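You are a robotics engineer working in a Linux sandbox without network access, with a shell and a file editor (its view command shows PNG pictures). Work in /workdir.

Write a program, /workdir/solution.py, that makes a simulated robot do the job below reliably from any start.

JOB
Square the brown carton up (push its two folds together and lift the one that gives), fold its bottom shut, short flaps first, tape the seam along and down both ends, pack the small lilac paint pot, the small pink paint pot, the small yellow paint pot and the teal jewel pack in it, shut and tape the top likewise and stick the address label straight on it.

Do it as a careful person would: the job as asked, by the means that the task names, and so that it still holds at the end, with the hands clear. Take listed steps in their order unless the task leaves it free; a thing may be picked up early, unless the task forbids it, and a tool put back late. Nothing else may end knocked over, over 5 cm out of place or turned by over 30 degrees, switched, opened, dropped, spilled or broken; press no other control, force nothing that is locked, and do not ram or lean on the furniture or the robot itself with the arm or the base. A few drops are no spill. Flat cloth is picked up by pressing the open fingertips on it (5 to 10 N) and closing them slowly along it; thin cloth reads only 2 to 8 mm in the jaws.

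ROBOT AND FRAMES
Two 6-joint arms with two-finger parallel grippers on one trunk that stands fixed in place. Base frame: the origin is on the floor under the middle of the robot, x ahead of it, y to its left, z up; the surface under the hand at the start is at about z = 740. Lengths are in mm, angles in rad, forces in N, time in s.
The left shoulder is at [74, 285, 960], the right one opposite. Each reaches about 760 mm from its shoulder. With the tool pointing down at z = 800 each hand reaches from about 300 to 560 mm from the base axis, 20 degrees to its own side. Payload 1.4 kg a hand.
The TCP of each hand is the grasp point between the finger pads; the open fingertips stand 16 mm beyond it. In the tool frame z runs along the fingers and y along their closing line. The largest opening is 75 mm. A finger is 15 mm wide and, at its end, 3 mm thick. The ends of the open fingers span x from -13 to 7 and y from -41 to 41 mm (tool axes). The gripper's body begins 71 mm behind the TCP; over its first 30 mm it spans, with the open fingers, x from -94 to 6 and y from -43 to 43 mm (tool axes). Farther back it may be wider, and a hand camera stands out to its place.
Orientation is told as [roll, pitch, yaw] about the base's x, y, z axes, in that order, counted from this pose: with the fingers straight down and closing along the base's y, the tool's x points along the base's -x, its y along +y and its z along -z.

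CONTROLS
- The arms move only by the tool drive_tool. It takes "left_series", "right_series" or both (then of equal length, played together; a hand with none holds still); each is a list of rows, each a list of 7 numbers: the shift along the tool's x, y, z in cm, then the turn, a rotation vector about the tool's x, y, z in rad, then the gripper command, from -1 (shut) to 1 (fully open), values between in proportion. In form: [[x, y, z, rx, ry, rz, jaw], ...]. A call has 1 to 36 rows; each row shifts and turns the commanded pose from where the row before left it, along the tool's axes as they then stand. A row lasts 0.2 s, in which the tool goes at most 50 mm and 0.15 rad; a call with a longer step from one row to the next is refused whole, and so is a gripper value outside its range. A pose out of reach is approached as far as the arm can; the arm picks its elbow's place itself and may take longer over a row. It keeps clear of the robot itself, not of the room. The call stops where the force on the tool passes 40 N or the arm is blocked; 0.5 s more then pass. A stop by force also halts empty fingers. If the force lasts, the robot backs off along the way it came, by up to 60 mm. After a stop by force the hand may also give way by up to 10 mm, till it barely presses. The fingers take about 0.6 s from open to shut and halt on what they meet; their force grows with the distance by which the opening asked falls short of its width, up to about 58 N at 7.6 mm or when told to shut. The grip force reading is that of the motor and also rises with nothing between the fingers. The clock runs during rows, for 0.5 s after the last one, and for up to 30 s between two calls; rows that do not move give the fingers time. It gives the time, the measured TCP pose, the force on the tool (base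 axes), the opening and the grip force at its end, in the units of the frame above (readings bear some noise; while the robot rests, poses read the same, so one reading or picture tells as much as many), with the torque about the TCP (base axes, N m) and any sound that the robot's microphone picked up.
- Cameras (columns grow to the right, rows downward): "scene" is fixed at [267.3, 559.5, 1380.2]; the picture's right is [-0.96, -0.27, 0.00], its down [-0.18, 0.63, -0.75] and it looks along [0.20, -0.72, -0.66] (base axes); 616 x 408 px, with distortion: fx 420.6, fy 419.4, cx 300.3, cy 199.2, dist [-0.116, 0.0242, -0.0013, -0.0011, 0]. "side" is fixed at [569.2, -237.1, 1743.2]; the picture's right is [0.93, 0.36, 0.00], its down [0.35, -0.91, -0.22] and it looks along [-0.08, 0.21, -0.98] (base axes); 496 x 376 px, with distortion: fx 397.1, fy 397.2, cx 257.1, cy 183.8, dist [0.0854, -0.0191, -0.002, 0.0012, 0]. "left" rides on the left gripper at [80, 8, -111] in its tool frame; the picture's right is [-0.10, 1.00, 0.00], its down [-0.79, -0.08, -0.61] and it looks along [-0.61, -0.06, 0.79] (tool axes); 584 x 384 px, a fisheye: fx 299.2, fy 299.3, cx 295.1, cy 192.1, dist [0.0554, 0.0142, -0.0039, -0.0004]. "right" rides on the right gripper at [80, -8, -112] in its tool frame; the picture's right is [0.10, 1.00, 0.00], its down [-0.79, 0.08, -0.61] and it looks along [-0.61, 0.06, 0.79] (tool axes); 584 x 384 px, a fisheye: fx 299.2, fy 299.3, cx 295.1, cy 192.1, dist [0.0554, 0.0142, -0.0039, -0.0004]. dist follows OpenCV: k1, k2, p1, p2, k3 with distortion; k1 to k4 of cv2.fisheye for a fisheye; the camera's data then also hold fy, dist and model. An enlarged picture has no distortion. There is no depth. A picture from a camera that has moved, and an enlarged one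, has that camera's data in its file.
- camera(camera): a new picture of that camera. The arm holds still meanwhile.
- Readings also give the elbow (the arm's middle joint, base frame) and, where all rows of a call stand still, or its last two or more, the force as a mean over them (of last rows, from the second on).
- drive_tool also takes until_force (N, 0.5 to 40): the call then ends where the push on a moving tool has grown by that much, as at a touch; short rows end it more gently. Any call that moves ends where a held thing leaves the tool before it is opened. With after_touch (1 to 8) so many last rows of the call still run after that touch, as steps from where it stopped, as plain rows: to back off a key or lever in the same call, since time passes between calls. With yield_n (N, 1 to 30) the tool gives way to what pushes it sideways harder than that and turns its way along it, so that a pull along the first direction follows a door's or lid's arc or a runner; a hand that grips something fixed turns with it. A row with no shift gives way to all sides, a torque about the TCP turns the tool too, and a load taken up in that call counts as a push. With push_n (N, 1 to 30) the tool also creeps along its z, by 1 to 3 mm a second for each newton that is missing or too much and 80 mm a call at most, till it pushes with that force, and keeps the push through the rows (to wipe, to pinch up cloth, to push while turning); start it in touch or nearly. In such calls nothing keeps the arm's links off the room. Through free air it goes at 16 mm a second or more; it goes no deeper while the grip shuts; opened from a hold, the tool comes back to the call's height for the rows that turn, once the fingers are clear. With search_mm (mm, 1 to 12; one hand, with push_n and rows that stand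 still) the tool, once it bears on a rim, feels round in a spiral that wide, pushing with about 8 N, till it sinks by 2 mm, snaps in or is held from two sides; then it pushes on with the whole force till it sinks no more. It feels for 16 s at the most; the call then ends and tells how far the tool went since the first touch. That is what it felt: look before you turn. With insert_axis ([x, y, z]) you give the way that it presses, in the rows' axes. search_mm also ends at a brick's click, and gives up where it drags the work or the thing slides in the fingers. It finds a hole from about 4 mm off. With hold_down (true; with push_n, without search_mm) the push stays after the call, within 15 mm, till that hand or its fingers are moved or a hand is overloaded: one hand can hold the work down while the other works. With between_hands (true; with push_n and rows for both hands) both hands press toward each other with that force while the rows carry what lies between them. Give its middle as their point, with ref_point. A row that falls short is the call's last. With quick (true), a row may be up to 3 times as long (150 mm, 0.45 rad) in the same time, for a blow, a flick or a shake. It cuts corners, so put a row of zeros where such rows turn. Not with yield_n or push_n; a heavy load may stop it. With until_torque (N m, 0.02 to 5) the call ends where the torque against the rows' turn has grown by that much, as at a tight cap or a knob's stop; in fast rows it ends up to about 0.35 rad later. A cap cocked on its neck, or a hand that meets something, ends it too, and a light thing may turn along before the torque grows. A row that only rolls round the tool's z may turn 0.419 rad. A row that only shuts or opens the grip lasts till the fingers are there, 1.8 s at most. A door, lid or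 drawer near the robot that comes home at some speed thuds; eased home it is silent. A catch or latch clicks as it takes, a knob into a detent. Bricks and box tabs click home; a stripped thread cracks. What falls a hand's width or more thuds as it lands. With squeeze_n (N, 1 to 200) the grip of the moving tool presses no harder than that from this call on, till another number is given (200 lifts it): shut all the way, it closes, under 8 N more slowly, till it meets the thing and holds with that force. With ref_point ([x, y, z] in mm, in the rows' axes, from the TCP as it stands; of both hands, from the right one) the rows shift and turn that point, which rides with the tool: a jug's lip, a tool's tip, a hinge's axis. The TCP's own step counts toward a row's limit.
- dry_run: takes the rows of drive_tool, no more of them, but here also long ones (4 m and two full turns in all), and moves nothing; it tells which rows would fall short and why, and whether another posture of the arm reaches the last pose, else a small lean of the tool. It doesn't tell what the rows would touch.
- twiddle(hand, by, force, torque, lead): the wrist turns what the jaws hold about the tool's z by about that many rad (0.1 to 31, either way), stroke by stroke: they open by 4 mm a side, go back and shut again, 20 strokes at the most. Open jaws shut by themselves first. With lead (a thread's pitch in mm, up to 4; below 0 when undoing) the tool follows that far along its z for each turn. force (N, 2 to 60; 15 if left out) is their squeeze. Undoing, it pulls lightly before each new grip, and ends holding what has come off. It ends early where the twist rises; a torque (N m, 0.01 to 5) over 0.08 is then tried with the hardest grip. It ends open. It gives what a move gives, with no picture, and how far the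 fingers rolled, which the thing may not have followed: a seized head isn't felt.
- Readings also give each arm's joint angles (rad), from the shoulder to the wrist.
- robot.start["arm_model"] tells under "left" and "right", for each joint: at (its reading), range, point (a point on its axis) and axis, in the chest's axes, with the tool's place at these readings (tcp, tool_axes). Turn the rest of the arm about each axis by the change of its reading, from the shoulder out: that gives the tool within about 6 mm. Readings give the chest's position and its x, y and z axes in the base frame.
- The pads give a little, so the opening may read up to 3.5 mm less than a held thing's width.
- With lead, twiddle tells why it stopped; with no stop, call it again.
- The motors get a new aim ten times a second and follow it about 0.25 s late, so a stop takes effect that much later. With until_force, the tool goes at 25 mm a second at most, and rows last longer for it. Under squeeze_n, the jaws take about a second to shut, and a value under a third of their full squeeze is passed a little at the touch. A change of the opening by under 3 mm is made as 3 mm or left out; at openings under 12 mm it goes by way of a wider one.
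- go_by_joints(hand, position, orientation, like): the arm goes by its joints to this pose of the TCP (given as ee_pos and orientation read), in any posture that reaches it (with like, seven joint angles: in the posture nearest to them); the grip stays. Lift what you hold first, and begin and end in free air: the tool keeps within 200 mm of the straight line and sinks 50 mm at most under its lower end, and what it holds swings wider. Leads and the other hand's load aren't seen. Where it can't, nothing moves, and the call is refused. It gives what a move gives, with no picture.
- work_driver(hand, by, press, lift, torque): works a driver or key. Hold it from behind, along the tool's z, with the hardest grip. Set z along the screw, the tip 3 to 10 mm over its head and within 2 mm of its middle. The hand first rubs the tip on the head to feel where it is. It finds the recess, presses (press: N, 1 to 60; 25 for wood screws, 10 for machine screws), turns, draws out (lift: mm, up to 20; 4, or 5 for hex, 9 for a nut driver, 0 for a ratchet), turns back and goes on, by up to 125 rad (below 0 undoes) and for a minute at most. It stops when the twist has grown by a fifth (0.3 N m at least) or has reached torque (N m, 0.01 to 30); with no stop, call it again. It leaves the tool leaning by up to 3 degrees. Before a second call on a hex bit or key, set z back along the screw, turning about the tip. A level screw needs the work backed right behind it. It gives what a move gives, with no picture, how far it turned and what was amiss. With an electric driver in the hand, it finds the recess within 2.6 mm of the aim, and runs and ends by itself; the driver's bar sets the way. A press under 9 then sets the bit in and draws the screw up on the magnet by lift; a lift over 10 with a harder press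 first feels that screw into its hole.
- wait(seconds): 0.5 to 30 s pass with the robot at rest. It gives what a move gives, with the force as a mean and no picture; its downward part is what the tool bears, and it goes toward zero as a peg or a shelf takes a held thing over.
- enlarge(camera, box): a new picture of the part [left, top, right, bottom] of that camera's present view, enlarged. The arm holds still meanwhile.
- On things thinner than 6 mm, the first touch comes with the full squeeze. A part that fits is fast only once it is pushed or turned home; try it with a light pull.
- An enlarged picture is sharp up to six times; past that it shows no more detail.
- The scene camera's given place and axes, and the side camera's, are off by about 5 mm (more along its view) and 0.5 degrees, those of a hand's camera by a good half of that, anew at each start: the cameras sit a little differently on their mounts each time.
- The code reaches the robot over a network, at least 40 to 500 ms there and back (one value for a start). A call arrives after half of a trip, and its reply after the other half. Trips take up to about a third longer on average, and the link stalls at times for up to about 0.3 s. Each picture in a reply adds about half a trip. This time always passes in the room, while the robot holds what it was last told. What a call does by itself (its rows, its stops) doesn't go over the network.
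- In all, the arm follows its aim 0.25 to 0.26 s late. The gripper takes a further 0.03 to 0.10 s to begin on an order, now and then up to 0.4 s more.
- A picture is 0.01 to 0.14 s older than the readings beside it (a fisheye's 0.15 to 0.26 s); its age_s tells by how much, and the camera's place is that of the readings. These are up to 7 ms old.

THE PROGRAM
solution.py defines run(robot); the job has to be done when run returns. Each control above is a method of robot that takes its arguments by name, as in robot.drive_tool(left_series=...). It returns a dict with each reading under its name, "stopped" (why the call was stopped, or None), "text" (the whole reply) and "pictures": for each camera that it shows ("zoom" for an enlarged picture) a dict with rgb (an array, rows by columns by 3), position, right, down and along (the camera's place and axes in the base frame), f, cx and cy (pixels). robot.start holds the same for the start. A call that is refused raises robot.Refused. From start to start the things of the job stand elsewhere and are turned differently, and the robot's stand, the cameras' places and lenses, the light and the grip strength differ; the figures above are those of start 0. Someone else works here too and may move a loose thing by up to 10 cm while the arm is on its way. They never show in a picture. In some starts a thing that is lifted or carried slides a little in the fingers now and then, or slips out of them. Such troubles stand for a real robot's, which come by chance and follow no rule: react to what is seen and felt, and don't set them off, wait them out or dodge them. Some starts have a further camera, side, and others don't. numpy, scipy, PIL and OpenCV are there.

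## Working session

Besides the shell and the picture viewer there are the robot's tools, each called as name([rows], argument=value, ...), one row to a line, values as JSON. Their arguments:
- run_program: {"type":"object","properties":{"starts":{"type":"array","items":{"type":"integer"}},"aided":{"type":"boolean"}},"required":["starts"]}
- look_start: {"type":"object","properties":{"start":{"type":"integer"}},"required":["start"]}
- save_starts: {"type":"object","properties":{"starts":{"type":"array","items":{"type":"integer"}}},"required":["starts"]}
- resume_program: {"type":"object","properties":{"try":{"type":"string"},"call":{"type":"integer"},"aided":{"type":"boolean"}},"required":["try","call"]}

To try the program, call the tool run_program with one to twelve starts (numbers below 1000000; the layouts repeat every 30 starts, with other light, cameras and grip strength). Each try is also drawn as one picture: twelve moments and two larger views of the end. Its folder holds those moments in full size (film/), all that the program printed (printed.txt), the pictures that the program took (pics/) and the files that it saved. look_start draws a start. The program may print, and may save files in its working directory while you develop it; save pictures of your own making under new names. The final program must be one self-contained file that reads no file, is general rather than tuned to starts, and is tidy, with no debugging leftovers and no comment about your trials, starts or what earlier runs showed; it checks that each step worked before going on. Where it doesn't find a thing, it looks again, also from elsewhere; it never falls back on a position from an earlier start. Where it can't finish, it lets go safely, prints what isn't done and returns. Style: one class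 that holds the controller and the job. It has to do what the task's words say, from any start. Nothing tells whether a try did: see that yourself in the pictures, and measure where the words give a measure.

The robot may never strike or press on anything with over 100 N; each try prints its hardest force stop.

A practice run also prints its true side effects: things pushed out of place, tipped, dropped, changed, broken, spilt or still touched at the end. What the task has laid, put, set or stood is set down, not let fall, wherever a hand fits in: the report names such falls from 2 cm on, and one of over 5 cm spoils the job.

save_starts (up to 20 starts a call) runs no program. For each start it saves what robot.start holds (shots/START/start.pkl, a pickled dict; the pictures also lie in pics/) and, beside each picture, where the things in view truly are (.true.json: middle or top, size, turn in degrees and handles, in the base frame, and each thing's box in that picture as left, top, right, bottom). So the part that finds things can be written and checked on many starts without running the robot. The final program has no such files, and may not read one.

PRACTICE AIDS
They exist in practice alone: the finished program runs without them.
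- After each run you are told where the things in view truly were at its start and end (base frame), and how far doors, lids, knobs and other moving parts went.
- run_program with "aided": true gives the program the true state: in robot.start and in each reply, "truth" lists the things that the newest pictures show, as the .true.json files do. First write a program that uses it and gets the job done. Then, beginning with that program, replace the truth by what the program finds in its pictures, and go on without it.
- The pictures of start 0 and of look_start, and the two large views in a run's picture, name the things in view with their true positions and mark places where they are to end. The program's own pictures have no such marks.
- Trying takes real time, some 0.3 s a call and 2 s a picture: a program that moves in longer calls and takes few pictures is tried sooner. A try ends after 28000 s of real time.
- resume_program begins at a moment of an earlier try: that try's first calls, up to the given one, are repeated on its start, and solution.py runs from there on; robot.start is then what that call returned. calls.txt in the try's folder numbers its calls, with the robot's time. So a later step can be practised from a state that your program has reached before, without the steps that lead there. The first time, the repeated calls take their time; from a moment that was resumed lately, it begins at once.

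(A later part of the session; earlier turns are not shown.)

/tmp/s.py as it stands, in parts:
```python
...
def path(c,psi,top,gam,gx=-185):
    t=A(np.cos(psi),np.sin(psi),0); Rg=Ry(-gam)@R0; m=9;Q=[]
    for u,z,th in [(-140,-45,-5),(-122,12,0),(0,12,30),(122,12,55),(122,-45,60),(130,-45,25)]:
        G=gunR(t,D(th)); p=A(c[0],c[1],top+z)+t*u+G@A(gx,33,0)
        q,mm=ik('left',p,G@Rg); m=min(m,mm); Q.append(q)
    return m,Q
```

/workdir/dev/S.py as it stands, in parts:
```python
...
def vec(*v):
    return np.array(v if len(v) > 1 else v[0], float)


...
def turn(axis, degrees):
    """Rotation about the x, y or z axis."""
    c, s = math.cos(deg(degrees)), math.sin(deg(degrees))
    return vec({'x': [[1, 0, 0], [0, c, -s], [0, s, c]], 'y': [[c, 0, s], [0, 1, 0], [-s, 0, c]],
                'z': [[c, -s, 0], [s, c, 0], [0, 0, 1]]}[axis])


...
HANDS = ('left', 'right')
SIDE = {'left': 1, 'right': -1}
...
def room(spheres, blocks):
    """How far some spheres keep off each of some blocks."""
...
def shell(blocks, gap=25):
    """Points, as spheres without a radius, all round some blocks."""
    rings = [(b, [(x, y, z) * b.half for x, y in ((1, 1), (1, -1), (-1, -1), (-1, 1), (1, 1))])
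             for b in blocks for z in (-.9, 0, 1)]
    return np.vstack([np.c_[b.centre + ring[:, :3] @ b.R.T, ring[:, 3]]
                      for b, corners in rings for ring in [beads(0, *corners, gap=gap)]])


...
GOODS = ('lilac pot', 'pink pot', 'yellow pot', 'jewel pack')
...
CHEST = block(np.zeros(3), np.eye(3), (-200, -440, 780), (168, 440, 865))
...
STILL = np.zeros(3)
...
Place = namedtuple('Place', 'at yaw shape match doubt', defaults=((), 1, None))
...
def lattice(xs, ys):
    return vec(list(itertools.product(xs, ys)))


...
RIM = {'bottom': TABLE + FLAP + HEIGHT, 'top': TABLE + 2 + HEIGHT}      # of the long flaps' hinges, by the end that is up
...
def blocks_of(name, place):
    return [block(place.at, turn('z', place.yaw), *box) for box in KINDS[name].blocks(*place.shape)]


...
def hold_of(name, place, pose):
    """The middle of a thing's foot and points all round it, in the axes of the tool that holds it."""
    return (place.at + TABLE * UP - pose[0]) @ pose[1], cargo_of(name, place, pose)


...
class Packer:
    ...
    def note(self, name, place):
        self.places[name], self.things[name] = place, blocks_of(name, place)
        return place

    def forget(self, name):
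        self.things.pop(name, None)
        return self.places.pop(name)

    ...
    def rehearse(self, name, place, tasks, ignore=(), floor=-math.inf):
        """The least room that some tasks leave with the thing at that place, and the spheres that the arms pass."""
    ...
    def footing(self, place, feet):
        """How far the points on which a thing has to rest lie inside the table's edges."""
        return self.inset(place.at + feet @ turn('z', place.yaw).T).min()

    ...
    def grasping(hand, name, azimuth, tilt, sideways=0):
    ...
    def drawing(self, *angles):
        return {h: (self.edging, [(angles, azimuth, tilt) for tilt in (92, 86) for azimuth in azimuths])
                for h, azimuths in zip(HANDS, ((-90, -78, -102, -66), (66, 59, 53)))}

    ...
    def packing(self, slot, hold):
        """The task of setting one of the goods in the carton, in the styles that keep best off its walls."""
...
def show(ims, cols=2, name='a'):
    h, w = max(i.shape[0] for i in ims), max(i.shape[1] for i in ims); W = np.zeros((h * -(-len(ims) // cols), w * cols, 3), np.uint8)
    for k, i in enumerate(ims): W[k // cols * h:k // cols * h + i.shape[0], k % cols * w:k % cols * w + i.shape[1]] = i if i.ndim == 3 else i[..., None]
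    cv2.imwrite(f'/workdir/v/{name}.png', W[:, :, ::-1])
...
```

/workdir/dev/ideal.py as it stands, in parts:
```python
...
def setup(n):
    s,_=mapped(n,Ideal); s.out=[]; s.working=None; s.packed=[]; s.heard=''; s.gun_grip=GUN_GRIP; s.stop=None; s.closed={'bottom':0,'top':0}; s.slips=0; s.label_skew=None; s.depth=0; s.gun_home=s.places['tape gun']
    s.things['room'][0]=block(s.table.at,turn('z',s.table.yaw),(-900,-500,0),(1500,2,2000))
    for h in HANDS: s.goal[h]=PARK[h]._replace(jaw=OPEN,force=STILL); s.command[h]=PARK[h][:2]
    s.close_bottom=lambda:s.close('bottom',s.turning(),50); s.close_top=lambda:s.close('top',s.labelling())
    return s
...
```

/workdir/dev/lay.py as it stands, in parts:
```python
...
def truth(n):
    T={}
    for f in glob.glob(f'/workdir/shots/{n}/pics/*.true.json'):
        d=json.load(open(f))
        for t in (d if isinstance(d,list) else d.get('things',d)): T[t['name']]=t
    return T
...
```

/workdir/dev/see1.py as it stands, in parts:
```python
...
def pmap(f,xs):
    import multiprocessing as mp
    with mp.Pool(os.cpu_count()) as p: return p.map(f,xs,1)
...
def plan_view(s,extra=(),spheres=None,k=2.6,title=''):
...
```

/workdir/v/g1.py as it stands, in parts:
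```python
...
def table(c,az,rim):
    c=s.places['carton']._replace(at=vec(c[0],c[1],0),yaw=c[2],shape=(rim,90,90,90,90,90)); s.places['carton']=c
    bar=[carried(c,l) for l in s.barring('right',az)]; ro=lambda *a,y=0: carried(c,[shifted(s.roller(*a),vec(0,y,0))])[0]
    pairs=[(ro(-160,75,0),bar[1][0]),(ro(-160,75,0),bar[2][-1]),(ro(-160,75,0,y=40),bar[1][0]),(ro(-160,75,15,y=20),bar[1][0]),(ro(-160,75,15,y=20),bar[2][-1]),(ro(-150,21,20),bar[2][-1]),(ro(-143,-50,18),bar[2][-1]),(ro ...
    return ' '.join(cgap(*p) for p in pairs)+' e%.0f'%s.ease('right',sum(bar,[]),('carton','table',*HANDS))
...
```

```bash
cd /workdir; cat src/h_erect.py src/i_fold.py
```

```text
    # ------------------------------------------------------------ from the flat blank to a standing carton

    def slide_blank(self, station):
        """Press a fingertip of each hand on the blank, the right one folding it flat if need be, and draw it to its place."""
        def sliding(hand, x, azimuth, tilt):
            way = touch((x, 15, 750), aim(azimuth, tilt), -UP)
            ways = towed(way._replace(force=-4 * UP), self.places['blank'], station, 2.5)
            rises = [self.far_fold(a)[0] - self.far_fold(2)[0] for a in np.arange(self.places['blank'].shape[0], 12, -12)]
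            down = [shifted(way, rise, force=-4 * UP) if hand == 'right' else shifted(way, rise + 20 * UP) for rise in rises]
            top = (down + [way])[0]._replace(force=STILL)
            return ([shifted(top, 60 * UP)], [shifted(top, 14 * UP)], down + [way._replace(force=-4 * UP)], ways,
                    [shifted(ways[-1], 10 * UP, force=STILL), shifted(ways[-1], 60 * UP, force=STILL)])

        place, task = self.places['blank'], {}
        for h, xs in zip(HANDS, ((60, 20), (-190, -150))):
            ahead = bearing((place.at + station.at) / 2 - BASE[h]) - (place.yaw + station.yaw) / 2 + 15 * SIDE[h]
            task[h] = sliding, [(x, ahead + d, tilt) for tilt in (15, 30, 45, 58) for x in xs for d in (0, -25, 25)]
        plan = self.approach('blank', task)
        self.follow(plan, 1, hold=1)
        self.follow(plan, 2, step=6, hold=1)
        self.follow(plan, 3, step=10, swing=.05, hold=1)
        self.follow(plan, 4, step=15)
        self.note('blank', station._replace(shape=(2,)))
        self.inspect('blank')

    @staticmethod
    def far_fold(opening):
        """The fold that rises as the blank opens, and the push toward the other fold that keeps it rising."""
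        fold = vec(SLACK - LENGTH / 2, 0, TABLE + BOARD) + WIDTH * heading(180 - opening)[[0, 2, 1]]
        return fold, unit(vec(SLACK + LENGTH / 2, 0, TABLE) - fold) * np.interp(opening, (8, 15, 25, 35, 50, 108), (22, 18, 13, 9, 6.5, 5))

    def stopping(self, openings, azimuth, tilt):
        """The left fingertip, leaning away on the table, stops the lower layer at the near fold."""
        def stop(opening, push):
            R = lean(azimuth, -np.interp(opening, (50, 108), (32, 50)), tilt)
            return touch((SLACK + LENGTH / 2 + 5, 0, TABLE + 1.5), R, -UP, (-push, 0, -2 - .07 * push))

        way, last = (stop(a, 0)._replace(force=STILL) for a in (2, openings[-1]))
        return ([shifted(way, vec(8, 0, 60))], [shifted(way, vec(1, 0, 14))], [stop(2, 0), stop(2, 0), stop(2, 4)],
                [stop(a, self.far_fold(a)[1][0]) for a in openings],
                [last, shifted(last, vec(12, 0, 20)), shifted(last, vec(50, 0, 65))])

    def breaking(self, hand, azimuth, tilt):
        """The shut right fingers overhang the far fold, lift it and push till the layers part."""
        def wedge(opening, push):
            R = lean(azimuth, -6 - .1 * opening, tilt)
            return Way(self.far_fold(opening)[0] + BOARD * UP - R @ vec(1.5, 5.5, 4), R, 0, vec(push))

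        rising = (9, 10, 15, 25, 35, 50, 65)
        if hand == 'left':
            legs = self.stopping((2, *rising), azimuth, tilt)
            first = legs[3][0]
            legs[3][:2] = [first._replace(force=first.force * share) for share in (.4, self.effort)]
            legs[4][:0] = [legs[3][-1]._replace(force=legs[3][-1].force * share) for share in (.7, .5)]
            return legs
        way = wedge(2, STILL)
        return ([shifted(way, vec(-22, 0, 60))], [shifted(way, vec(-20, 0, 14))],
                [shifted(way, vec(-18, 0, 1)), wedge(2, (1, 0, -1)), wedge(2, (5, 0, -1))],
                [wedge(9, self.far_fold(9)[1] * .4)] + [wedge(a, self.far_fold(a)[1] * (self.effort if a == 9 else 1)) for a in rising],
                [wedge(48, (2, 0, -1)), wedge(36, STILL), shifted(wedge(30, STILL), vec(-20, 0, 15)), shifted(wedge(30, STILL), vec(-30, 0, 60))])

    def squaring(self, hand, azimuth, tilt):
        """The open right fingers straddle the far fold and take it over, beyond square."""
        R, now = lean(azimuth, 22, tilt), self.places['blank'].shape[0]

        def cradle(opening, force=STILL):
            fold = self.far_fold(opening)[0] + BOARD * UP
            return touch(fold + vec(-BOARD + 19 / math.tan(deg(max(opening, 90))), 0, -19) + 25 * R[:, 1], R, -UP, force, 50)

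        now = now if now > 12 else 25
        openings = np.linspace(now + 6, 108, 7)
        if hand == 'left':
            return self.stopping(openings, azimuth, tilt)
        way, square = cradle(now), cradle(90)
        return ([shifted(way, vec(-24, 0, 60))], [shifted(way, vec(-22, 0, 20))],
                [shifted(way, vec(-20, 0, 3)), cradle(now, (1, 0, -1)), cradle(now, (4, 0, -1))],
                [cradle(a, self.far_fold(a)[1] - 2 * UP) for a in openings], [cradle(108, (1, 0, -11))] * 3,
                [cradle(a, (1.5, 0, -push)) for a, push in ((118, 10), (126, 9), (131, 8))],
                [cradle(a, (0, 0, -2)) for a in (122, 108, 95)] + [shifted(square, vec(x, 0, z)) for x, z in ((-10, 6), (-45, 12), (-75, 50))])

    def open_blank(self, task, expected):
        """Push the blank's folds together; returns the angle at which it stays."""
        plan = self.approach('blank', task)
        self.follow(plan, 1, step=15)
        self.settle(*HANDS)
        self.follow(plan, 2, step=5, hold=1)
        if norm(self.reply['left_ft_force']) > 14:
            plan['left'] = self.anchored('left', plan['left'])
        self.follow(plan, 3, step=6)
        self.follow(plan, 4, step=12)
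        if len(plan['right']) > 5:
            self.note('blank', self.places['blank']._replace(shape=(108,)))
            self.stand_by('left')
            self.follow(plan, 5, ['right'], step=6)
            for _ in range(2):
                self.call('wait', seconds=30)
            self.follow(plan, 6, ['right'], step=8)
        self.note('blank', self.places['blank']._replace(shape=(expected,)))
        return self.inspect('blank').shape[0]

    def tipping(self, hand, azimuth, tilt):
        """Pinched near its bottom flaps and lifted, the tube swings down onto its top flaps."""
        side, opening = SIDE[hand], max(self.places['blank'].shape[0], 80)
        R, inward = lean(azimuth, -42 * side, tilt), vec(-side, 0, 0)

        def pinch(y, z, gap=0, force=min(4.3 + .35 * self.slips, 5)):
            return touch((side * (113.5 + gap) - 25 / math.tan(deg(opening)), y, z), R, inward, force * inward)

        rising = (37, 800), (37, 840), (37, 880), (37, 900), (15, 903), (-10, 904), (-35, 901)
        return ([pinch(37, 860, 55, 0)], [pinch(37, 772, 22, 0), pinch(37, 768, 12, 0)], [pinch(37, 768)],
                [pinch(*point) for point in rising], [pinch(-35, 901, 0, 0), pinch(-35, 905, 45, 0)])

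    def tip_up(self, task):
        """Stand the tube up; False if it is still lying.

        The right fingertip lifts a little higher than the left one, which keeps the tube from folding up again;
        less so where the pinch already pushes the tube beyond square.
        """
        plan = self.approach('blank', task)
        self.follow(plan, 1, step=15)
        self.settle(*HANDS)
        self.follow(plan, 2, step=4, hold=4)
        lying = self.places['blank']
        pinched = self.track(self.pictures_of(self.middle('blank')), 'blank') or lying
        higher = np.clip(8 - .8 * (pinched.shape[0] - lying.shape[0]) + (0, -4, 4)[self.slips % 3], -5, 12)
        plan['right'][3] = [shifted(way, UP * np.interp(way.p[2], (832, 912), (higher, 0))) for way in plan['right'][3]]
        self.follow(plan, 3, step=9, hold=2)
        self.follow(plan, 4, step=12)
        standing = Place(lying.at + turn('z', lying.yaw) @ vec(-2, -85, 0), lying.yaw, (RIM['bottom'], 180 - lying.shape[0], 0, 0, 0, 0))
        return self.tell_apart({'blank': lying, 'carton': standing}) == 'carton'

    def erect(self):
        """Square the blank up and stand it on its top flaps."""
        def gripping(hand, azimuth, tilt):
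            R, out = lean(azimuth, -42 * SIDE[hand], tilt), vec(SIDE[hand], 0, 0)
            return out @ R[:, 0] < -.17 and beside(R, out)

        def crept(hand, *style):
            return [[shifted(way, vec(12 * (hand == 'left'), 0, 0)) for way in leg] for leg in self.squaring(hand, *style)]

        stops = [(-90 + d, tilt) for tilt in (5, 20, 30) for d in (0, -20, 20)]
        pinches = [(-90 + d, tilt) for tilt in (20, 30, 10, 0, 40, -10) for d in (0, -6, 6, -12, 12, -19, 19)]
        breaking = {'left': (self.breaking, stops), 'right': (self.breaking, [(-90, tilt) for tilt in (12, 22, 32, 42)])}
        squaring = {'left': (self.squaring, stops), 'right': (self.squaring, [(-90, tilt) for tilt in (15, 25, 35, 45, 5)])}
        tipping = {h: (self.tipping, [style for style in pinches if gripping(h, *style)]) for h in HANDS}
        ideal = Place(vec(*WORK, 0) + vec(0, 10 + 2 * self.table.yaw, 0), 95 + self.table.yaw / 2)
        feet = np.c_[np.vstack([lattice((-95, 95), (-105, 105)), [(-170, 0)]]), np.zeros(5)]
        tasks = [breaking, {h: (crept, styles) for h, (_, styles) in squaring.items()}, tipping]
        for k in range(9):
            if 'carton' in self.places:
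                return
            opening = self.places['blank'].shape[0]
            to_do = [tipping] if opening > 76 else [squaring, tipping]
            if opening < 13 or self.rehearse('blank', self.places['blank'], to_do)[0] < max(-4 * k, -14):
                self.position('blank', self.slide_blank, ideal, range(-24, 25, 8), tasks, feet)
                if k == 0:
                    self.gather()
            opening = self.places['blank'].shape[0]
            if opening > 76:
                self.slips += not self.tip_up(tipping)
            else:
                opened = self.open_blank(*((breaking, 25) if opening < 13 else (squaring, 85))) > 13
                self.effort = 1.1 if opened else min(self.effort + .15, 1.4)
        raise Trouble('the carton does not square up')

    # ------------------------------------------------------------ moving the carton and folding its flaps

    @staticmethod
    def pinches(out, ahead):
        """Tool axes for a fingertip on a wall that faces out, the handiest first. Its back edge would slip."""
        styles = itertools.product(range(-90, 91, 10), (0, 25, -25, 40, -40, 50, -50, 65, -65), range(-15, 91, 15))
        styles = sorted(styles, key=lambda style: abs(style[0]) + abs(style[1]) + abs(style[2] - 30))
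        return [R for swing, sideways, tilt in styles for R in [lean(ahead + swing, sideways, tilt)] if out @ R[:, 0] < -.08 and beside(R, out)]

    def sliding(self, hand, end, out, R):
        now = self.places['carton']
        way = touch(out * (113.5, 78.5, 0) + UP * min(now.shape[0] - 28, 840), R, -out, -4.5 * out)
        ways, away = towed(way, now, end, .4 + .2 * len(self.packed)), turn('z', end.yaw - now.yaw) @ out
        return ([shifted(way, 45 * out + 15 * UP, force=STILL)], [shifted(way, 12 * out, force=STILL)], [way], ways,
                [shifted(ways[-1], gap * away, force=STILL) for gap in (0, 40)])

    def stage(self, station):
        """How far toward a place the carton can be slid with one pinch, and the task of doing so."""
        now, best, least = self.places['carton'], None, -15
        for share in vec(1, .8, .65, .5, .35, .2) * min(1, 60 / abs(station.yaw - now.yaw + 1e-6)):
            end = now._replace(at=now.at + (station.at - now.at) * share, yaw=now.yaw + (station.yaw - now.yaw) * share)
            yaw = (now.yaw + end.yaw) / 2
            for wall in sorted(range(-180, 181, 90), key=lambda wall: abs(wall + yaw - 90))[:2]:
                task = {h: (self.sliding, [(end, out, R) for R in self.pinches(out, bearing((now.at + end.at) / 2 - BASE[h]) - yaw)])
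                        for h in HANDS for out in [SIDE[h] * heading(wall)]}
                value = self.rehearse('carton', now, [task], GOODS, least + 3)[0]
                if value > least + 3:
                    best, least = (share, end, task), value
                if least > 6:
                    return best
        if best is None:
            raise Trouble('the hands cannot get at the carton')
        return best

    def bring(self, station):
        """Pinch the carton between a fingertip of each hand and slide it to its place, in stages if need be."""
        for _ in range(5):
            share, end, task = self.stage(station)
            self.clear_for('carton', task)
            plan = self.approach('carton', task)
            self.follow(plan, 1, step=15)
            self.settle(*HANDS, tries=1)
            self.follow(plan, 2, step=4, hold=2)
            self.follow(plan, 3, step=9, swing=.05, hold=2)
            self.follow(plan, 4, step=12)
            self.note('carton', end)
            self.locate('carton')
            if share == 1:
                return

    def usual(self, at, yaw):
        """A place for the carton, moved to the right where the table leaves the tape gun little room."""
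        return Place(vec(*at, 0) - vec(0, .35, 0) * max(145 - self.inset(vec(400, 300, 0)), 0), yaw)

    def set_up(self, yaw, swings, tasks, at=WORK, overhang=15, sweep=0):
        """Have the carton stand where some tasks can be done."""
        feet = np.c_[lattice((overhang - 114, 114 - overhang), (overhang - 79, 79 - overhang)), np.zeros(4)]
        self.position('carton', self.bring, self.usual(at, yaw), swings, tasks, feet, sweep)

    def expect(self, short=None, long=None):
        """Note the angle at which the short or the long flaps should now stand."""
        place = self.places['carton']
        flaps = [old if new is None else new for old, new in zip(place.shape[2:], (long, short) * 2)]
        self.note('carton', place._replace(shape=(*place.shape[:2], *flaps)))

    def read_flaps(self, *angles):
        """See at which of some angles each long flap stands."""
        views, place = self.pictures_of(self.middle('carton')), self.places['carton']
        starts = [place._replace(shape=(*place.shape[:2], right, 90, left, 90)) for right in angles for left in angles]
        self.note('carton', max((fit(views, standing_carton, start, (6, *KINDS['carton'].spread)) for start in starts),
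                                key=lambda place: place.match))

    def tucking(self, hand, swing, level):
        """A fingertip takes a short flap over and on down, so that it springs back no higher than level.

        It starts out level: on its back edge it would slip, and let the tube fold up.
        """
        side, rim = SIDE[hand], self.places['carton'].shape[0]

        def push(angle, force=0, gap=0, tilt=level):
            out, on = hinged(vec(-side, 0, 0), angle)
            R = aim(90 + 90 * side + swing * np.interp(angle, (20, 70), (1, .3)),
                    np.interp(angle, (0, 18, 35, 60, 90, 120, 150), (tilt, tilt - 11, tilt - 29, 56, 50, 32, 15)))
            return touch(vec(111.8 * side, 0, rim - 4) + 60 * out - (2 + gap) * on, R, on, force * on)

        return ([shifted(push(0, gap=40), 15 * UP)], [push(0, gap=10)], [push(0, 2), push(18, 4), push(35, 5)],
                [push(a, 5) for a in (55, 75, 90, 105, 120, 135, 150)],
                [push(a) for a in (135, 120, 105, 90, 60)] + [shifted(push(0, gap=25, tilt=50), 30 * UP)])

    def lag(self, plan, leg):
        """How far a hand has stayed behind at the end of a leg, in the direction in which it pushes."""
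        return max((legs[leg][-1].p - self.pose(h)[0]) @ unit(legs[leg][-1].force) for h, legs in plan.items())

    def fold_shorts(self):
        """Fold both short flaps in together; long flaps that lean into their way are first drawn apart.

        A flap that meets the goods before it is right down is held there till its crease has set.
        """
        task = {h: (self.tucking, [(swing * SIDE[h], level) for level in (96, 91) for swing in (12, 18, 24)]) for h in HANDS}
        blocked = False
        for _ in range(4):
            if blocked or max(self.places['carton'].shape[2::2]) > 4.5:
                self.spread()
            self.set_up(90, (0, -5, 5, -10, 10, 15), [task])
            plan = self.approach('carton', task)
            self.follow(plan, 1, step=15)
            self.settle(*HANDS, tries=1)
            blocked = self.follow(plan, 2, step=8, hold=2) or self.lag(plan, 2) > 15
            if blocked:
                self.move(**{h: legs[1] + legs[0] for h, legs in plan.items()}, step=12)
                self.inspect('carton')
                continue
            folded = not self.follow(plan, 3, step=8, hold=10) and self.lag(plan, 3) < 22
            if folded and self.lag(plan, 3) > 8:
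                self.call('wait', seconds=30)
            self.follow(plan, 4, step=14)
            self.expect(short=90)
            self.locate('carton')
            if folded:
                return
        raise Trouble('the short flaps do not go down')

    def edging(self, hand, angles, azimuth, tilt):
        """Level fingers bear on a long flap's edge and draw it through some angles."""
        side, shape = SIDE[hand], self.places['carton'].shape
        rim, now = shape[0], np.clip(shape[3 + side], 0, 50)

        def edge(angle):
            out, on = hinged(vec(0, -side, 0), angle)
            R = aim(azimuth, np.interp(angle, (68, 90), (tilt, 78)))
            point = vec(15 * side, 77 * side, rim) + FLAP * out - on * np.interp(angle, (0, 30), (0, 1.7))
            draw = 7.5 * np.clip((angle - now) / (8 + .6 * now), -.5, 1)
            return Way(point - R @ vec(7, 0, 3), R, 0, on * draw - out * np.interp(angle, (0, 20, 70), (11, 9, 0)))

        first, last, clear = edge(now), edge(angles[-1]), np.interp(angles[-1], (0, 90), (35, 75))
        return ([shifted(first, 48 * UP, force=STILL)], [shifted(first, 9 * UP, force=STILL)], [first],
                [edge(max(angle, now) if angle > 0 else angle) for angle in angles],
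                [shifted(last, shift, force=STILL) for shift in (20 * UP, clear * UP, vec(0, 70 * side, clear + 20))])

    def drawing(self, *angles):
        return {h: (self.edging, [(angles, azimuth, tilt) for tilt in (92, 86) for azimuth in azimuths])
                for h, azimuths in zip(HANDS, ((-90, -78, -102, -66), (66, 59, 53)))}

    def draw_longs(self, task):
        """Draw both long flaps together; returns by how much each hand has stayed too high.

        A hand that sinks past its flap's edge comes up again and reaches farther in.
        """
        plan, across = self.approach('carton', task), heading(self.places['carton'].yaw + 90)
        for last in (False, False, True):
            self.follow(plan, 1, step=15, hold=1)
            self.settle(*HANDS)
            self.follow(plan, 2, hold=1)
            missed = [h for h in HANDS if self.pose(h)[0][2] < self.goal[h].p[2] - 18]
            if last or not missed:
                break
            self.move(**{h: [shifted(legs[1][0], 8 * SIDE[h] * across * (h in missed)), legs[0][0]] for h, legs in plan.items()}, step=12)
            for h in missed:
                plan[h] = [[shifted(way, -8 * SIDE[h] * across) for way in leg] for leg in plan[h]]
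        self.follow(plan, 3, step=6, hold=10)
        above = vec([self.pose(h)[0][2] - plan[h][3][-1].p[2] for h in HANDS])
        self.follow(plan, 4, step=14)
        return above

    def spread(self):
        task = self.drawing(-5, -10, -14)
        self.set_up(28, range(-12, 19, 6), [task])
        self.draw_longs(task)
        self.expect(long=-5)
        self.inspect('carton')

    def fold_longs(self, later, sweep):
        """Crease both long flaps shut together; they spring back about half way."""
        task = self.drawing(8, 16, 26, 38, 50, 62, 76, 90)
        for _ in range(3):
            self.set_up(28, range(-12, 19, 6), [task, *later], sweep=sweep)
            above = self.draw_longs(task)
            if -9 < above.min() and above.max() < 27:
                self.expect(long=47)
                return self.inspect('carton')
            self.read_flaps(47, 5)
            self.inspect('carton')
        raise Trouble('the long flaps do not fold')
```

```bash
cd /workdir/v; cat > t15.py <<'EOF'
import sys; sys.path.insert(0,'../dev')
from ideal import *
ims=[]
for n in (15,12):
    s=setup(n); ims.append(plan_view(s,title=str(n),k=2.2))
import glob
for f in sorted(glob.glob('../shots/15/pics/*scene.png')+glob.glob('../shots/15/pics/*side.png')): ims.append(cv2.imread(f)[:,:,::-1])
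show(ims,2)
import lay
for k,t in lay.truth(15).items():
    if 'carton' not in k or k=='brown carton': print(k,t.get('centre'),t.get('yaw'),t.get('size'))
EOF
python3 t15.py; sed -n 1,140p ../src/a_math.py
```

```text
brown carton [283.0, 416.0, 742.0] -43.0 [220.0, 101.0, 4.0]
small lilac paint pot [522.0, 222.0, 759.0] 163.0 [45.0, 45.0, 38.0]
small pink paint pot [722.0, 110.0, 759.0] 147.0 [45.0, 45.0, 38.0]
small yellow paint pot [487.0, 136.0, 759.0] -35.0 [45.0, 45.0, 38.0]
teal jewel pack [614.0, 128.0, 753.0] 94.0 [70.0, 45.0, 26.0]
address label [648.0, 282.0, 815.0] -30.0 [76.0, 114.0, 0.0]
"""Erects, tapes, packs and labels a slotted carton with two soft six-joint arms.

Lengths are in mm, forces in N; angles are in rad unless they go through deg(), turn() or aim().
Poses are (position, rotation) pairs in the true base frame: the arms' joint offsets and flex are
measured with the hand cameras at the start and are taken out in the motion layer.
"""
import contextlib
import itertools
import math
from collections import namedtuple

import cv2
import numpy as np
from scipy import ndimage, optimize, sparse, spatial
from scipy.spatial.transform import Rotation

# ---------------------------------------------------------------- geometry

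deg = math.radians


def vec(*v):
    return np.array(v if len(v) > 1 else v[0], float)


def norm(v):
    return np.linalg.norm(v, axis=-1)


def unit(v):
    return vec(v) / norm(vec(v))[..., None]


def rot(v):
    return Rotation.from_rotvec(vec(v)).as_matrix()


def rot_vector(R):
    return Rotation.from_matrix(R).as_rotvec()


def turn(axis, degrees):
    """Rotation about the x, y or z axis."""
    c, s = math.cos(deg(degrees)), math.sin(deg(degrees))
    return vec({'x': [[1, 0, 0], [0, c, -s], [0, s, c]], 'y': [[c, 0, s], [0, 1, 0], [-s, 0, c]],
                'z': [[c, -s, 0], [s, c, 0], [0, 0, 1]]}[axis])


def heading(degrees):
    return vec(math.cos(deg(degrees)), math.sin(deg(degrees)), 0)


def bearing(v):
    return math.degrees(math.atan2(v[1], v[0]))


def wrap(degrees, period=360):
    return (degrees + period / 2) % period - period / 2


def skew(v):
    return np.cross(np.eye(3), v[..., None, :])


UP = vec(0, 0, 1)
FINGERS_DOWN = np.diag([-1., 1, -1])


def aim(azimuth, tilt, roll=0):
    """Tool axes with the fingers tilted from straight down toward the azimuth."""
    return turn('z', azimuth) @ turn('y', -tilt) @ FINGERS_DOWN @ turn('z', roll)


def lean(azimuth, sideways, tilt):
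    """Like aim(), with the fingers also leaning to the left of the azimuth."""
    return turn('z', azimuth) @ turn('x', sideways) @ aim(0, tilt)


# ---------------------------------------------------------------- the arms

HANDS = ('left', 'right')
SIDE = {'left': 1, 'right': -1}
BASE = {h: vec(60, 300 * SIDE[h], 960) for h in HANDS}
Q_MIN = vec(-2.583, -1.536, 0.035, -1.536, 0.035, -2.059)
Q_MAX = vec(3.019, 2.059, 3.054, 1.536, 3.107, 2.059)
GAIN = vec(80, 80, 80, 10, 10, 10)                      # servo stiffness, N m / rad
FRICTION = vec(.007, .016, .018, .015, .012, .009)      # rad by which a joint trails its aim
FLEX = np.radians([.03, .03, .03, .3, .3, .3])          # rad / N m that the readings miss
PLAY = deg(.22)                                         # backlash, taken up by the load
LINK_TO_TOOL = vec([[0, 0, 1], [0, 1, 0], [-1, 0, 0]])
Chain = namedtuple('Chain', 'p R origins axes')
Way = namedtuple('Way', 'p R jaw force cargo', defaults=[None] * 5)


def chain(hand, q):
    """Forward kinematics: the tool pose, and a point and the axis of each joint."""
    s, d = -SIDE[hand], np.degrees(q)
    base = BASE[hand]
    R1 = turn('z', s * d[0])
    shoulder = base + R1 @ vec(20, 0, 0)
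    elbow = shoulder + R1 @ turn('y', d[1]) @ vec(0, 0, 264)
    wrist = elbow + R1 @ turn('y', d[1] + d[2] - 90) @ vec(245, 0, 60)
    R4 = R1 @ turn('y', d[1] + d[2] + d[3] - 90)
    swivel = wrist + R4 @ vec(74, 0, 0)
    R6 = R4 @ turn('z', s * (90 - d[4])) @ turn('x', s * d[5])
    return Chain(swivel + R6 @ vec(166.3, 0, -44), R6 @ LINK_TO_TOOL,
                 vec(base, shoulder, elbow, wrist, swivel, swivel),
                 vec(s * UP, R1[:, 1], R1[:, 1], R1[:, 1], -s * R4[:, 2], s * R6[:, 0]))


def inverse(hand, p, R):
    """Inverse kinematics: the joints and their margin to the limits (negative if out of reach)."""
    s = -SIDE[hand]
    w = p + R @ vec(-44, 0, -166.3) - BASE[hand]
    yaw = math.atan2(w[1], w[0])
    M = turn('z', -math.degrees(yaw)) @ R @ LINK_TO_TOOL.T
    pitch = math.atan2(-M[2, 0], M[0, 0])
    pitch += 2 * math.pi * (pitch < -math.pi / 2)
    x, z = math.hypot(w[0], w[1]) - 20 - 74 * math.cos(pitch), w[2] + 74 * math.sin(pitch)
    span, upper, fore = math.hypot(x, z), 264, math.hypot(245, 60)
    lean = math.atan2(x, z) - math.acos(min(1, (upper ** 2 + span ** 2 - fore ** 2) / (2 * upper * span)))
    droop = math.atan2(upper * math.cos(lean) - z, x - upper * math.sin(lean)) + math.atan2(60, 245)
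    q = vec(s * yaw, lean, droop - lean + math.pi / 2, pitch - droop,
            math.pi / 2 - s * math.asin(max(-1, min(1, M[1, 0]))), s * math.atan2(-M[1, 2], M[1, 1]))
    return q, min((q - Q_MIN).min(), (Q_MAX - q).min(), (upper + fore - span) / 100)


def joint_torque(c, point, force, joints=6):
    """Torques (N m) with which the first joints exert a force at a point."""
    return (c.axes * np.cross(point - c.origins, force)).sum(1) / 1000 * (np.arange(6) < joints)


def own_weight(c):
    o = c.origins
    masses = (((o[1] + o[2]) / 2, 14.4, 2), ((o[2] + o[3]) / 2, 9.6, 3), (o[4], 8.5, 4),
              (c.p + c.R @ vec(-27, 0, -98), 8.3, 6))
    return sum(joint_torque(c, point, weight * UP, joints) for point, weight, joints in masses)


def beads(radius, *corners, gap=18):
```

View /workdir/v/a.png

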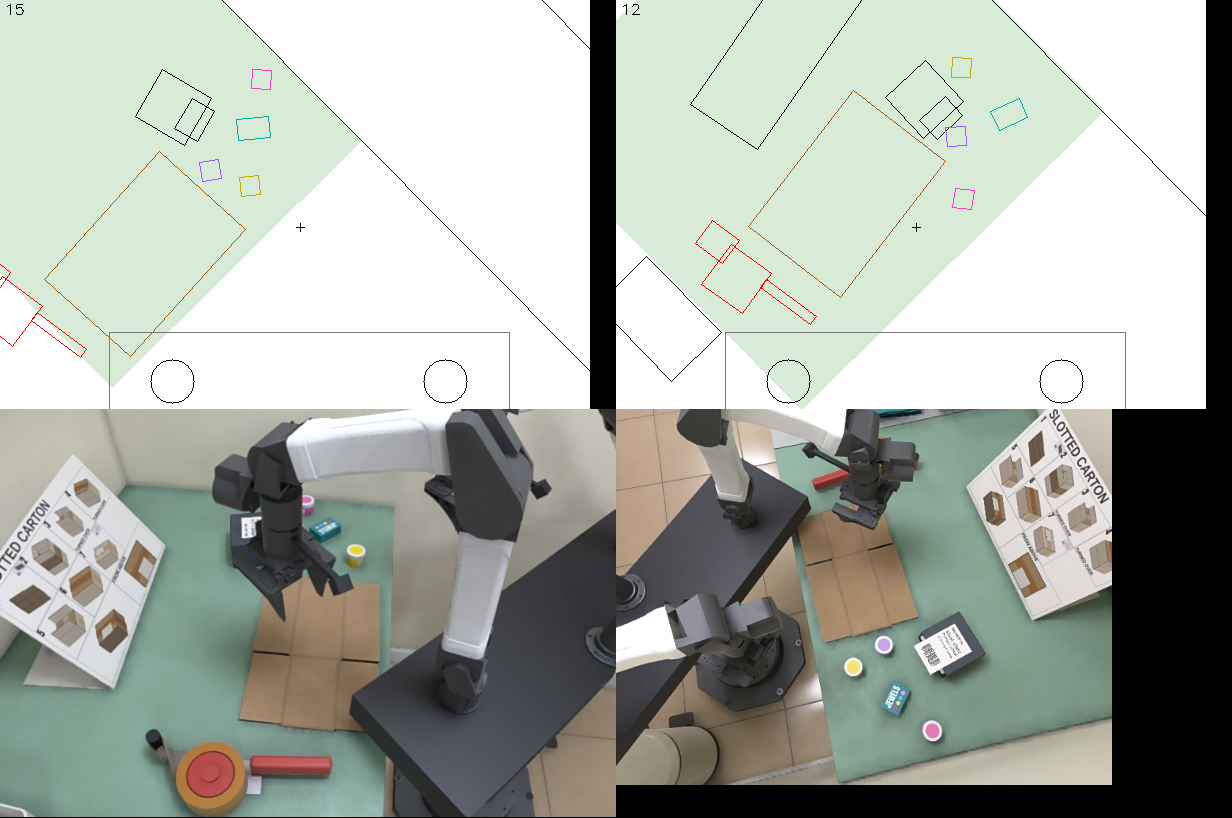

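```bash
cd /workdir/v; cat ../src/l_label.py; cat > m15.py <<'EOF'
import sys; sys.path.insert(0,'../dev')
from ideal import *
def mk():
    s=setup(15)
    for g in GOODS: s.things.pop(g)
    return s
def scan(arg):
    what,yaws=arg
    s=mk(); s.forget('blank'); s.note('tape gun',Place(vec(330,640,0),70))
    top='top' in what; shape=(RIM['top' if top else 'bottom'],90,*((0,0,0,0) if 'short' in what or 'pack' in what else (0,90,0,90) if 'long' in what else (47,90,47,90) if 'tape' in what else (90,)*4))
    s.note('carton',Place(vec(450,120,0),30,shape))
    hold = hold_of(GOODS[0], Place(STILL, 0), s.grasping('right', GOODS[0], 0, 16)[2][0])
    task={'short':lambda:{h: (s.tucking, [(swing * SIDE[h], level) for level in (96, 91) for swing in (12, 18, 24)]) for h in HANDS},
      'long':lambda:s.drawing(8, 16, 26, 38, 50, 62, 76, 90),'tape':s.taping,'flip':s.turning,'pack1':lambda:s.packing(vec(29,35),hold),'pack2':lambda:s.packing(vec(29,-35),hold),'label':s.labelling}[what.split()[0]]()
    fixtures=[CHEST]+[b for o,bs in s.things.items() if o!='carton' for b in bs]
    feet=np.c_[lattice((-99,99),(-64,64)),np.zeros(4)]; out=[]
    for yaw in yaws:
        for ins in (40,60,80,100,120):
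            best=(-99,None)
            for u in range(120,520,30):
                at=s.table.at+turn('z',s.table.yaw)@vec(ins,u,0); p=Place(at,yaw,shape); v=min(14,room(shell(blocks_of('carton',p)),fixtures).min()+5)
                if v>best[0]: v=min(v,s.rehearse('carton',p,[task],GOODS,best[0])[0])
                if v>best[0]: best=v,at,s.footing(p,feet)
            out.append((ins,yaw,*best))
    o=what+':'
    for ins in (40,60,80,100,120):
        r=sorted([t for t in out if t[0]==ins and t[3] is not None],key=lambda t:-t[2])[:2]
        o+=f'\n   in{ins} '+' | '.join(f'{t[2]:.0f} ({t[3][0]:.0f},{t[3][1]:.0f}) y{t[1]} foot{t[4]:.0f}' for t in r)
    return o
if __name__=='__main__':
    J=[(w+' '+e,y) for w,y in (('short',range(80,146,8)),('long',range(10,75,8)),('tape',range(10,75,8))) for e in ('bottom','top')]+[('flip bottom',range(0,75,8)),('pack1 top',range(10,100,8)),('pack2 top',range(10,100,8)),('label top',range(10,75,8))]
    for r in pmap(scan,J): print(r)
EOF
export OMP_NUM_THREADS=1; time python3 m15.py
```

```text
    # ------------------------------------------------------------ the label

    @staticmethod
    def stacked(swing, tilt):
        """Tool axes with one finger over the other, swung to the left about their closing line."""
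        return aim(0, tilt, -90) @ turn('y', -swing)

    def peeling(self, hand, swing, tilt):
        """The fingers take the end that stands off the feeder and draw the label up."""
        def tips(x, z, jaw):
            return tip_at(vec(x - 43, 0, 815 + z), self.stacked(swing, tilt), jaw=jaw)

        return ([tips(-36, 12, 30)], [tips(-26, 0, 30)], [tips(0, 0, 30)],
                [tips(x, z, 0) for x, z in ((3, 20), (8, 45), (14, 75), (14, 125))])

    def sticking(self, hand, swing, tilt):
        """The label's free end touches the top first; a left fingertip presses it down toward the right fingers."""
        def held(x, z, jaw=0):
            return tip_at(vec(x, LABEL_ASIDE, RIM['top'] + 1.7 + z), self.stacked(swing, tilt), jaw=jaw)

        def finger(x, y, z, force=0):
            return tip_at(vec(x, y + LABEL_ASIDE, RIM['top'] + 3.7 + z), aim(swing, tilt), -force * UP)

        def dabs(*spots):
            return [finger(*spot, z, force) for spot in spots for z, force in ((14, 0), (3, 0), (0, 6), (0, 6), (3, 0), (14, 0))]

        if hand == 'left':
            return ([finger(46, 0, 150)], [finger(46, 0, 40)] + dabs((46, 0), (28, 0), (10, 0))[:-2],
                    dabs((10, 0), (-10, 0), (-28, 0), (-44, 0), *lattice((-44, -14, 16, 46), (23, -23)))[4:] + [finger(46, -23, 60)])
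        return ([held(-10, 125)], [held(-10, 72), held(-22, 52), held(-33, 28), held(-40, 6)],
                [held(-40, 12, 14)] * 4 + [held(-75, 16, 14), held(-120, 50, 14)])

    def labelling(self):
        return {'left': (self.sticking, [(swing, tilt) for swing in (-90, -115, -135, -70) for tilt in (65, 50, 35)]),
                'right': (self.sticking, [(self.label_skew or 0, 55)])}

    def label_on_feeder(self):
        return fit([self.look(name) for name in self.fixed], KINDS['label'].model, self.places['label'], (1, 1)).match > .4

    def peel(self):
        """Take the label off its feeder, and note by how much the fingers are swung from its length."""
        task = {'right': (self.peeling, [(swing, tilt) for swing in (0, -11, 11, -22, 22, -33, 33) for tilt in (65, 55, 75, 48)])}
        self.clear_for('label', task)
        for _ in range(3):
            plan, place = self.approach('label', task), self.places['label']
            self.follow(plan, 1, step=8)
            self.settle('right')
            self.follow(plan, 2, step=6)
            self.settle('right')
            self.grip('right', 0, squeeze_n=200)
            self.label_skew = math.degrees(math.asin(self.pose('right')[1][:, 2] @ heading(place.yaw + 90)))
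            self.follow(plan, 3, step=5, hold=4)
            self.cargo['right'] = np.vstack([beads(4, (x, 0, 16), (x, y, z)) for x in (-38, 38) for y, z in ((0, 115), (-80, 75))])
            self.travel(hold=4, right=carried(self.places['carton'], self.sticking('right', self.label_skew, 55)[0])[0])
            if not self.label_on_feeder():
                return
            self.cargo['right'] = self.label_skew = None
        raise Trouble('the label does not come off its feeder')

    def stick_label(self):
        if self.cargo['right'] is None:
            if self.label_skew is not None and not self.label_on_feeder():
                raise Trouble('there is no second label to put it right with')
            self.label_skew = None
            self.set_up(25, range(-24, 25, 6), [self.labelling()])
            self.peel()
        task = self.labelling()
        plan = self.approach('carton', {'right': task['right']})
        self.settle('right')
        self.follow(plan, 1, ['right'], step=5, hold=1)
        self.cargo['right'] = None
        plan['left'] = self.styled('left', self.places['carton'], *task['left'], ['carton'])[0]
        self.travel(left=plan['left'][0][0])
        self.follow(plan, 1, ['left'], step=7, hold=1)
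        self.follow(plan, 2, ['right'], step=5)
        self.follow(plan, 2, ['left'], step=8)
        carton = self.inspect('carton')
        wanted = Place(carton.at + turn('z', carton.yaw) @ vec(0, LABEL_ASIDE, RIM['top'] + 2 - 815.5), carton.yaw)
        stuck = fit(self.pictures_of(self.middle('carton')), KINDS['label'].model, wanted, (12, 6))
        if stuck.match < .3 or abs(stuck.yaw - carton.yaw) > 10:
            raise Trouble('the label does not lie straight on the carton')


short bottom:
   in40 11 (409,125) y104 foot-66 | 8 (430,104) y96 foot-72
   in60 6 (444,118) y96 foot-52 | 3 (486,75) y88 foot-56
   in80 
   in100 
   in120 
short top:
   in40 3 (472,61) y88 foot-76 | 0 (493,40) y80 foot-78
   in60 3 (486,75) y88 foot-56 | 2 (507,54) y80 foot-58
   in80 3 (500,89) y88 foot-36 | -5 (479,111) y96 foot-32
   in100 
   in120 
long bottom:
   in40 14 (493,40) y10 foot-78 | 14 (472,61) y18 foot-77
   in60 14 (507,54) y10 foot-58 | 14 (486,75) y18 foot-57
   in80 14 (521,68) y10 foot-38 | 14 (500,89) y18 foot-37
   in100 14 (536,82) y10 foot-18 | 14 (514,103) y18 foot-17
   in120 14 (550,96) y10 foot2 | 14 (529,118) y18 foot3
long top:
   in40 14 (493,40) y10 foot-78 | 14 (472,61) y18 foot-77
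   in60 14 (507,54) y10 foot-58 | 14 (486,75) y18 foot-57
   in80 14 (521,68) y10 foot-38 | 14 (500,89) y18 foot-37
   in100 14 (536,82) y10 foot-18 | 14 (514,103) y18 foot-17
   in120 14 (550,96) y10 foot2 | 14 (529,118) y18 foot3
tape bottom:
   in40 14 (387,146) y26 foot-74 | 14 (430,104) y34 foot-69
   in60 14 (423,139) y34 foot-49 | 14 (402,161) y42 foot-42
   in80 14 (416,175) y34 foot-29 | 7 (374,217) y26 foot-34
   in100 
   in120 
tape top:
   in40 14 (409,125) y26 foot-74 | 14 (430,104) y34 foot-69
   in60 14 (402,161) y26 foot-54 | 14 (423,139) y34 foot-49
   in80 11 (395,196) y26 foot-34 | 10 (395,196) y42 foot-22
   in100 6 (388,231) y34 foot-9 | 6 (388,231) y26 foot-14
   in120 1 (402,245) y34 foot11
flip bottom:
   in40 14 (387,146) y0 foot-75 | 14 (409,125) y8 foot-78
   in60 14 (402,161) y0 foot-55 | 14 (423,139) y8 foot-58
   in80 14 (458,132) y0 foot-35 | 14 (437,153) y8 foot-38
   in100 14 (472,146) y0 foot-15 | 14 (451,167) y8 foot-18
   in120 14 (486,160) y0 foot5 | 14 (465,181) y8 foot2
pack1 top:
   in40 
   in60 
   in80 
   in100 
   in120 
pack2 top:
   in40 11 (493,40) y98 foot-71 | 3 (493,40) y90 foot-75
   in60 
   in80 
   in100 
   in120 
label top:
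   in40 14 (514,19) y10 foot-78 | 14 (514,19) y18 foot-77
   in60 14 (528,33) y10 foot-58 | 14 (528,33) y18 foot-57
   in80 14 (543,47) y10 foot-38 | 14 (543,47) y18 foot-37
   in100 14 (557,61) y10 foot-18 | 14 (557,61) y18 foot-17
   in120 14 (571,75) y10 foot2 | 14 (571,75) y18 foot3
real	0m54.565s
user	1m18.877s
sys	0m0.098s
```

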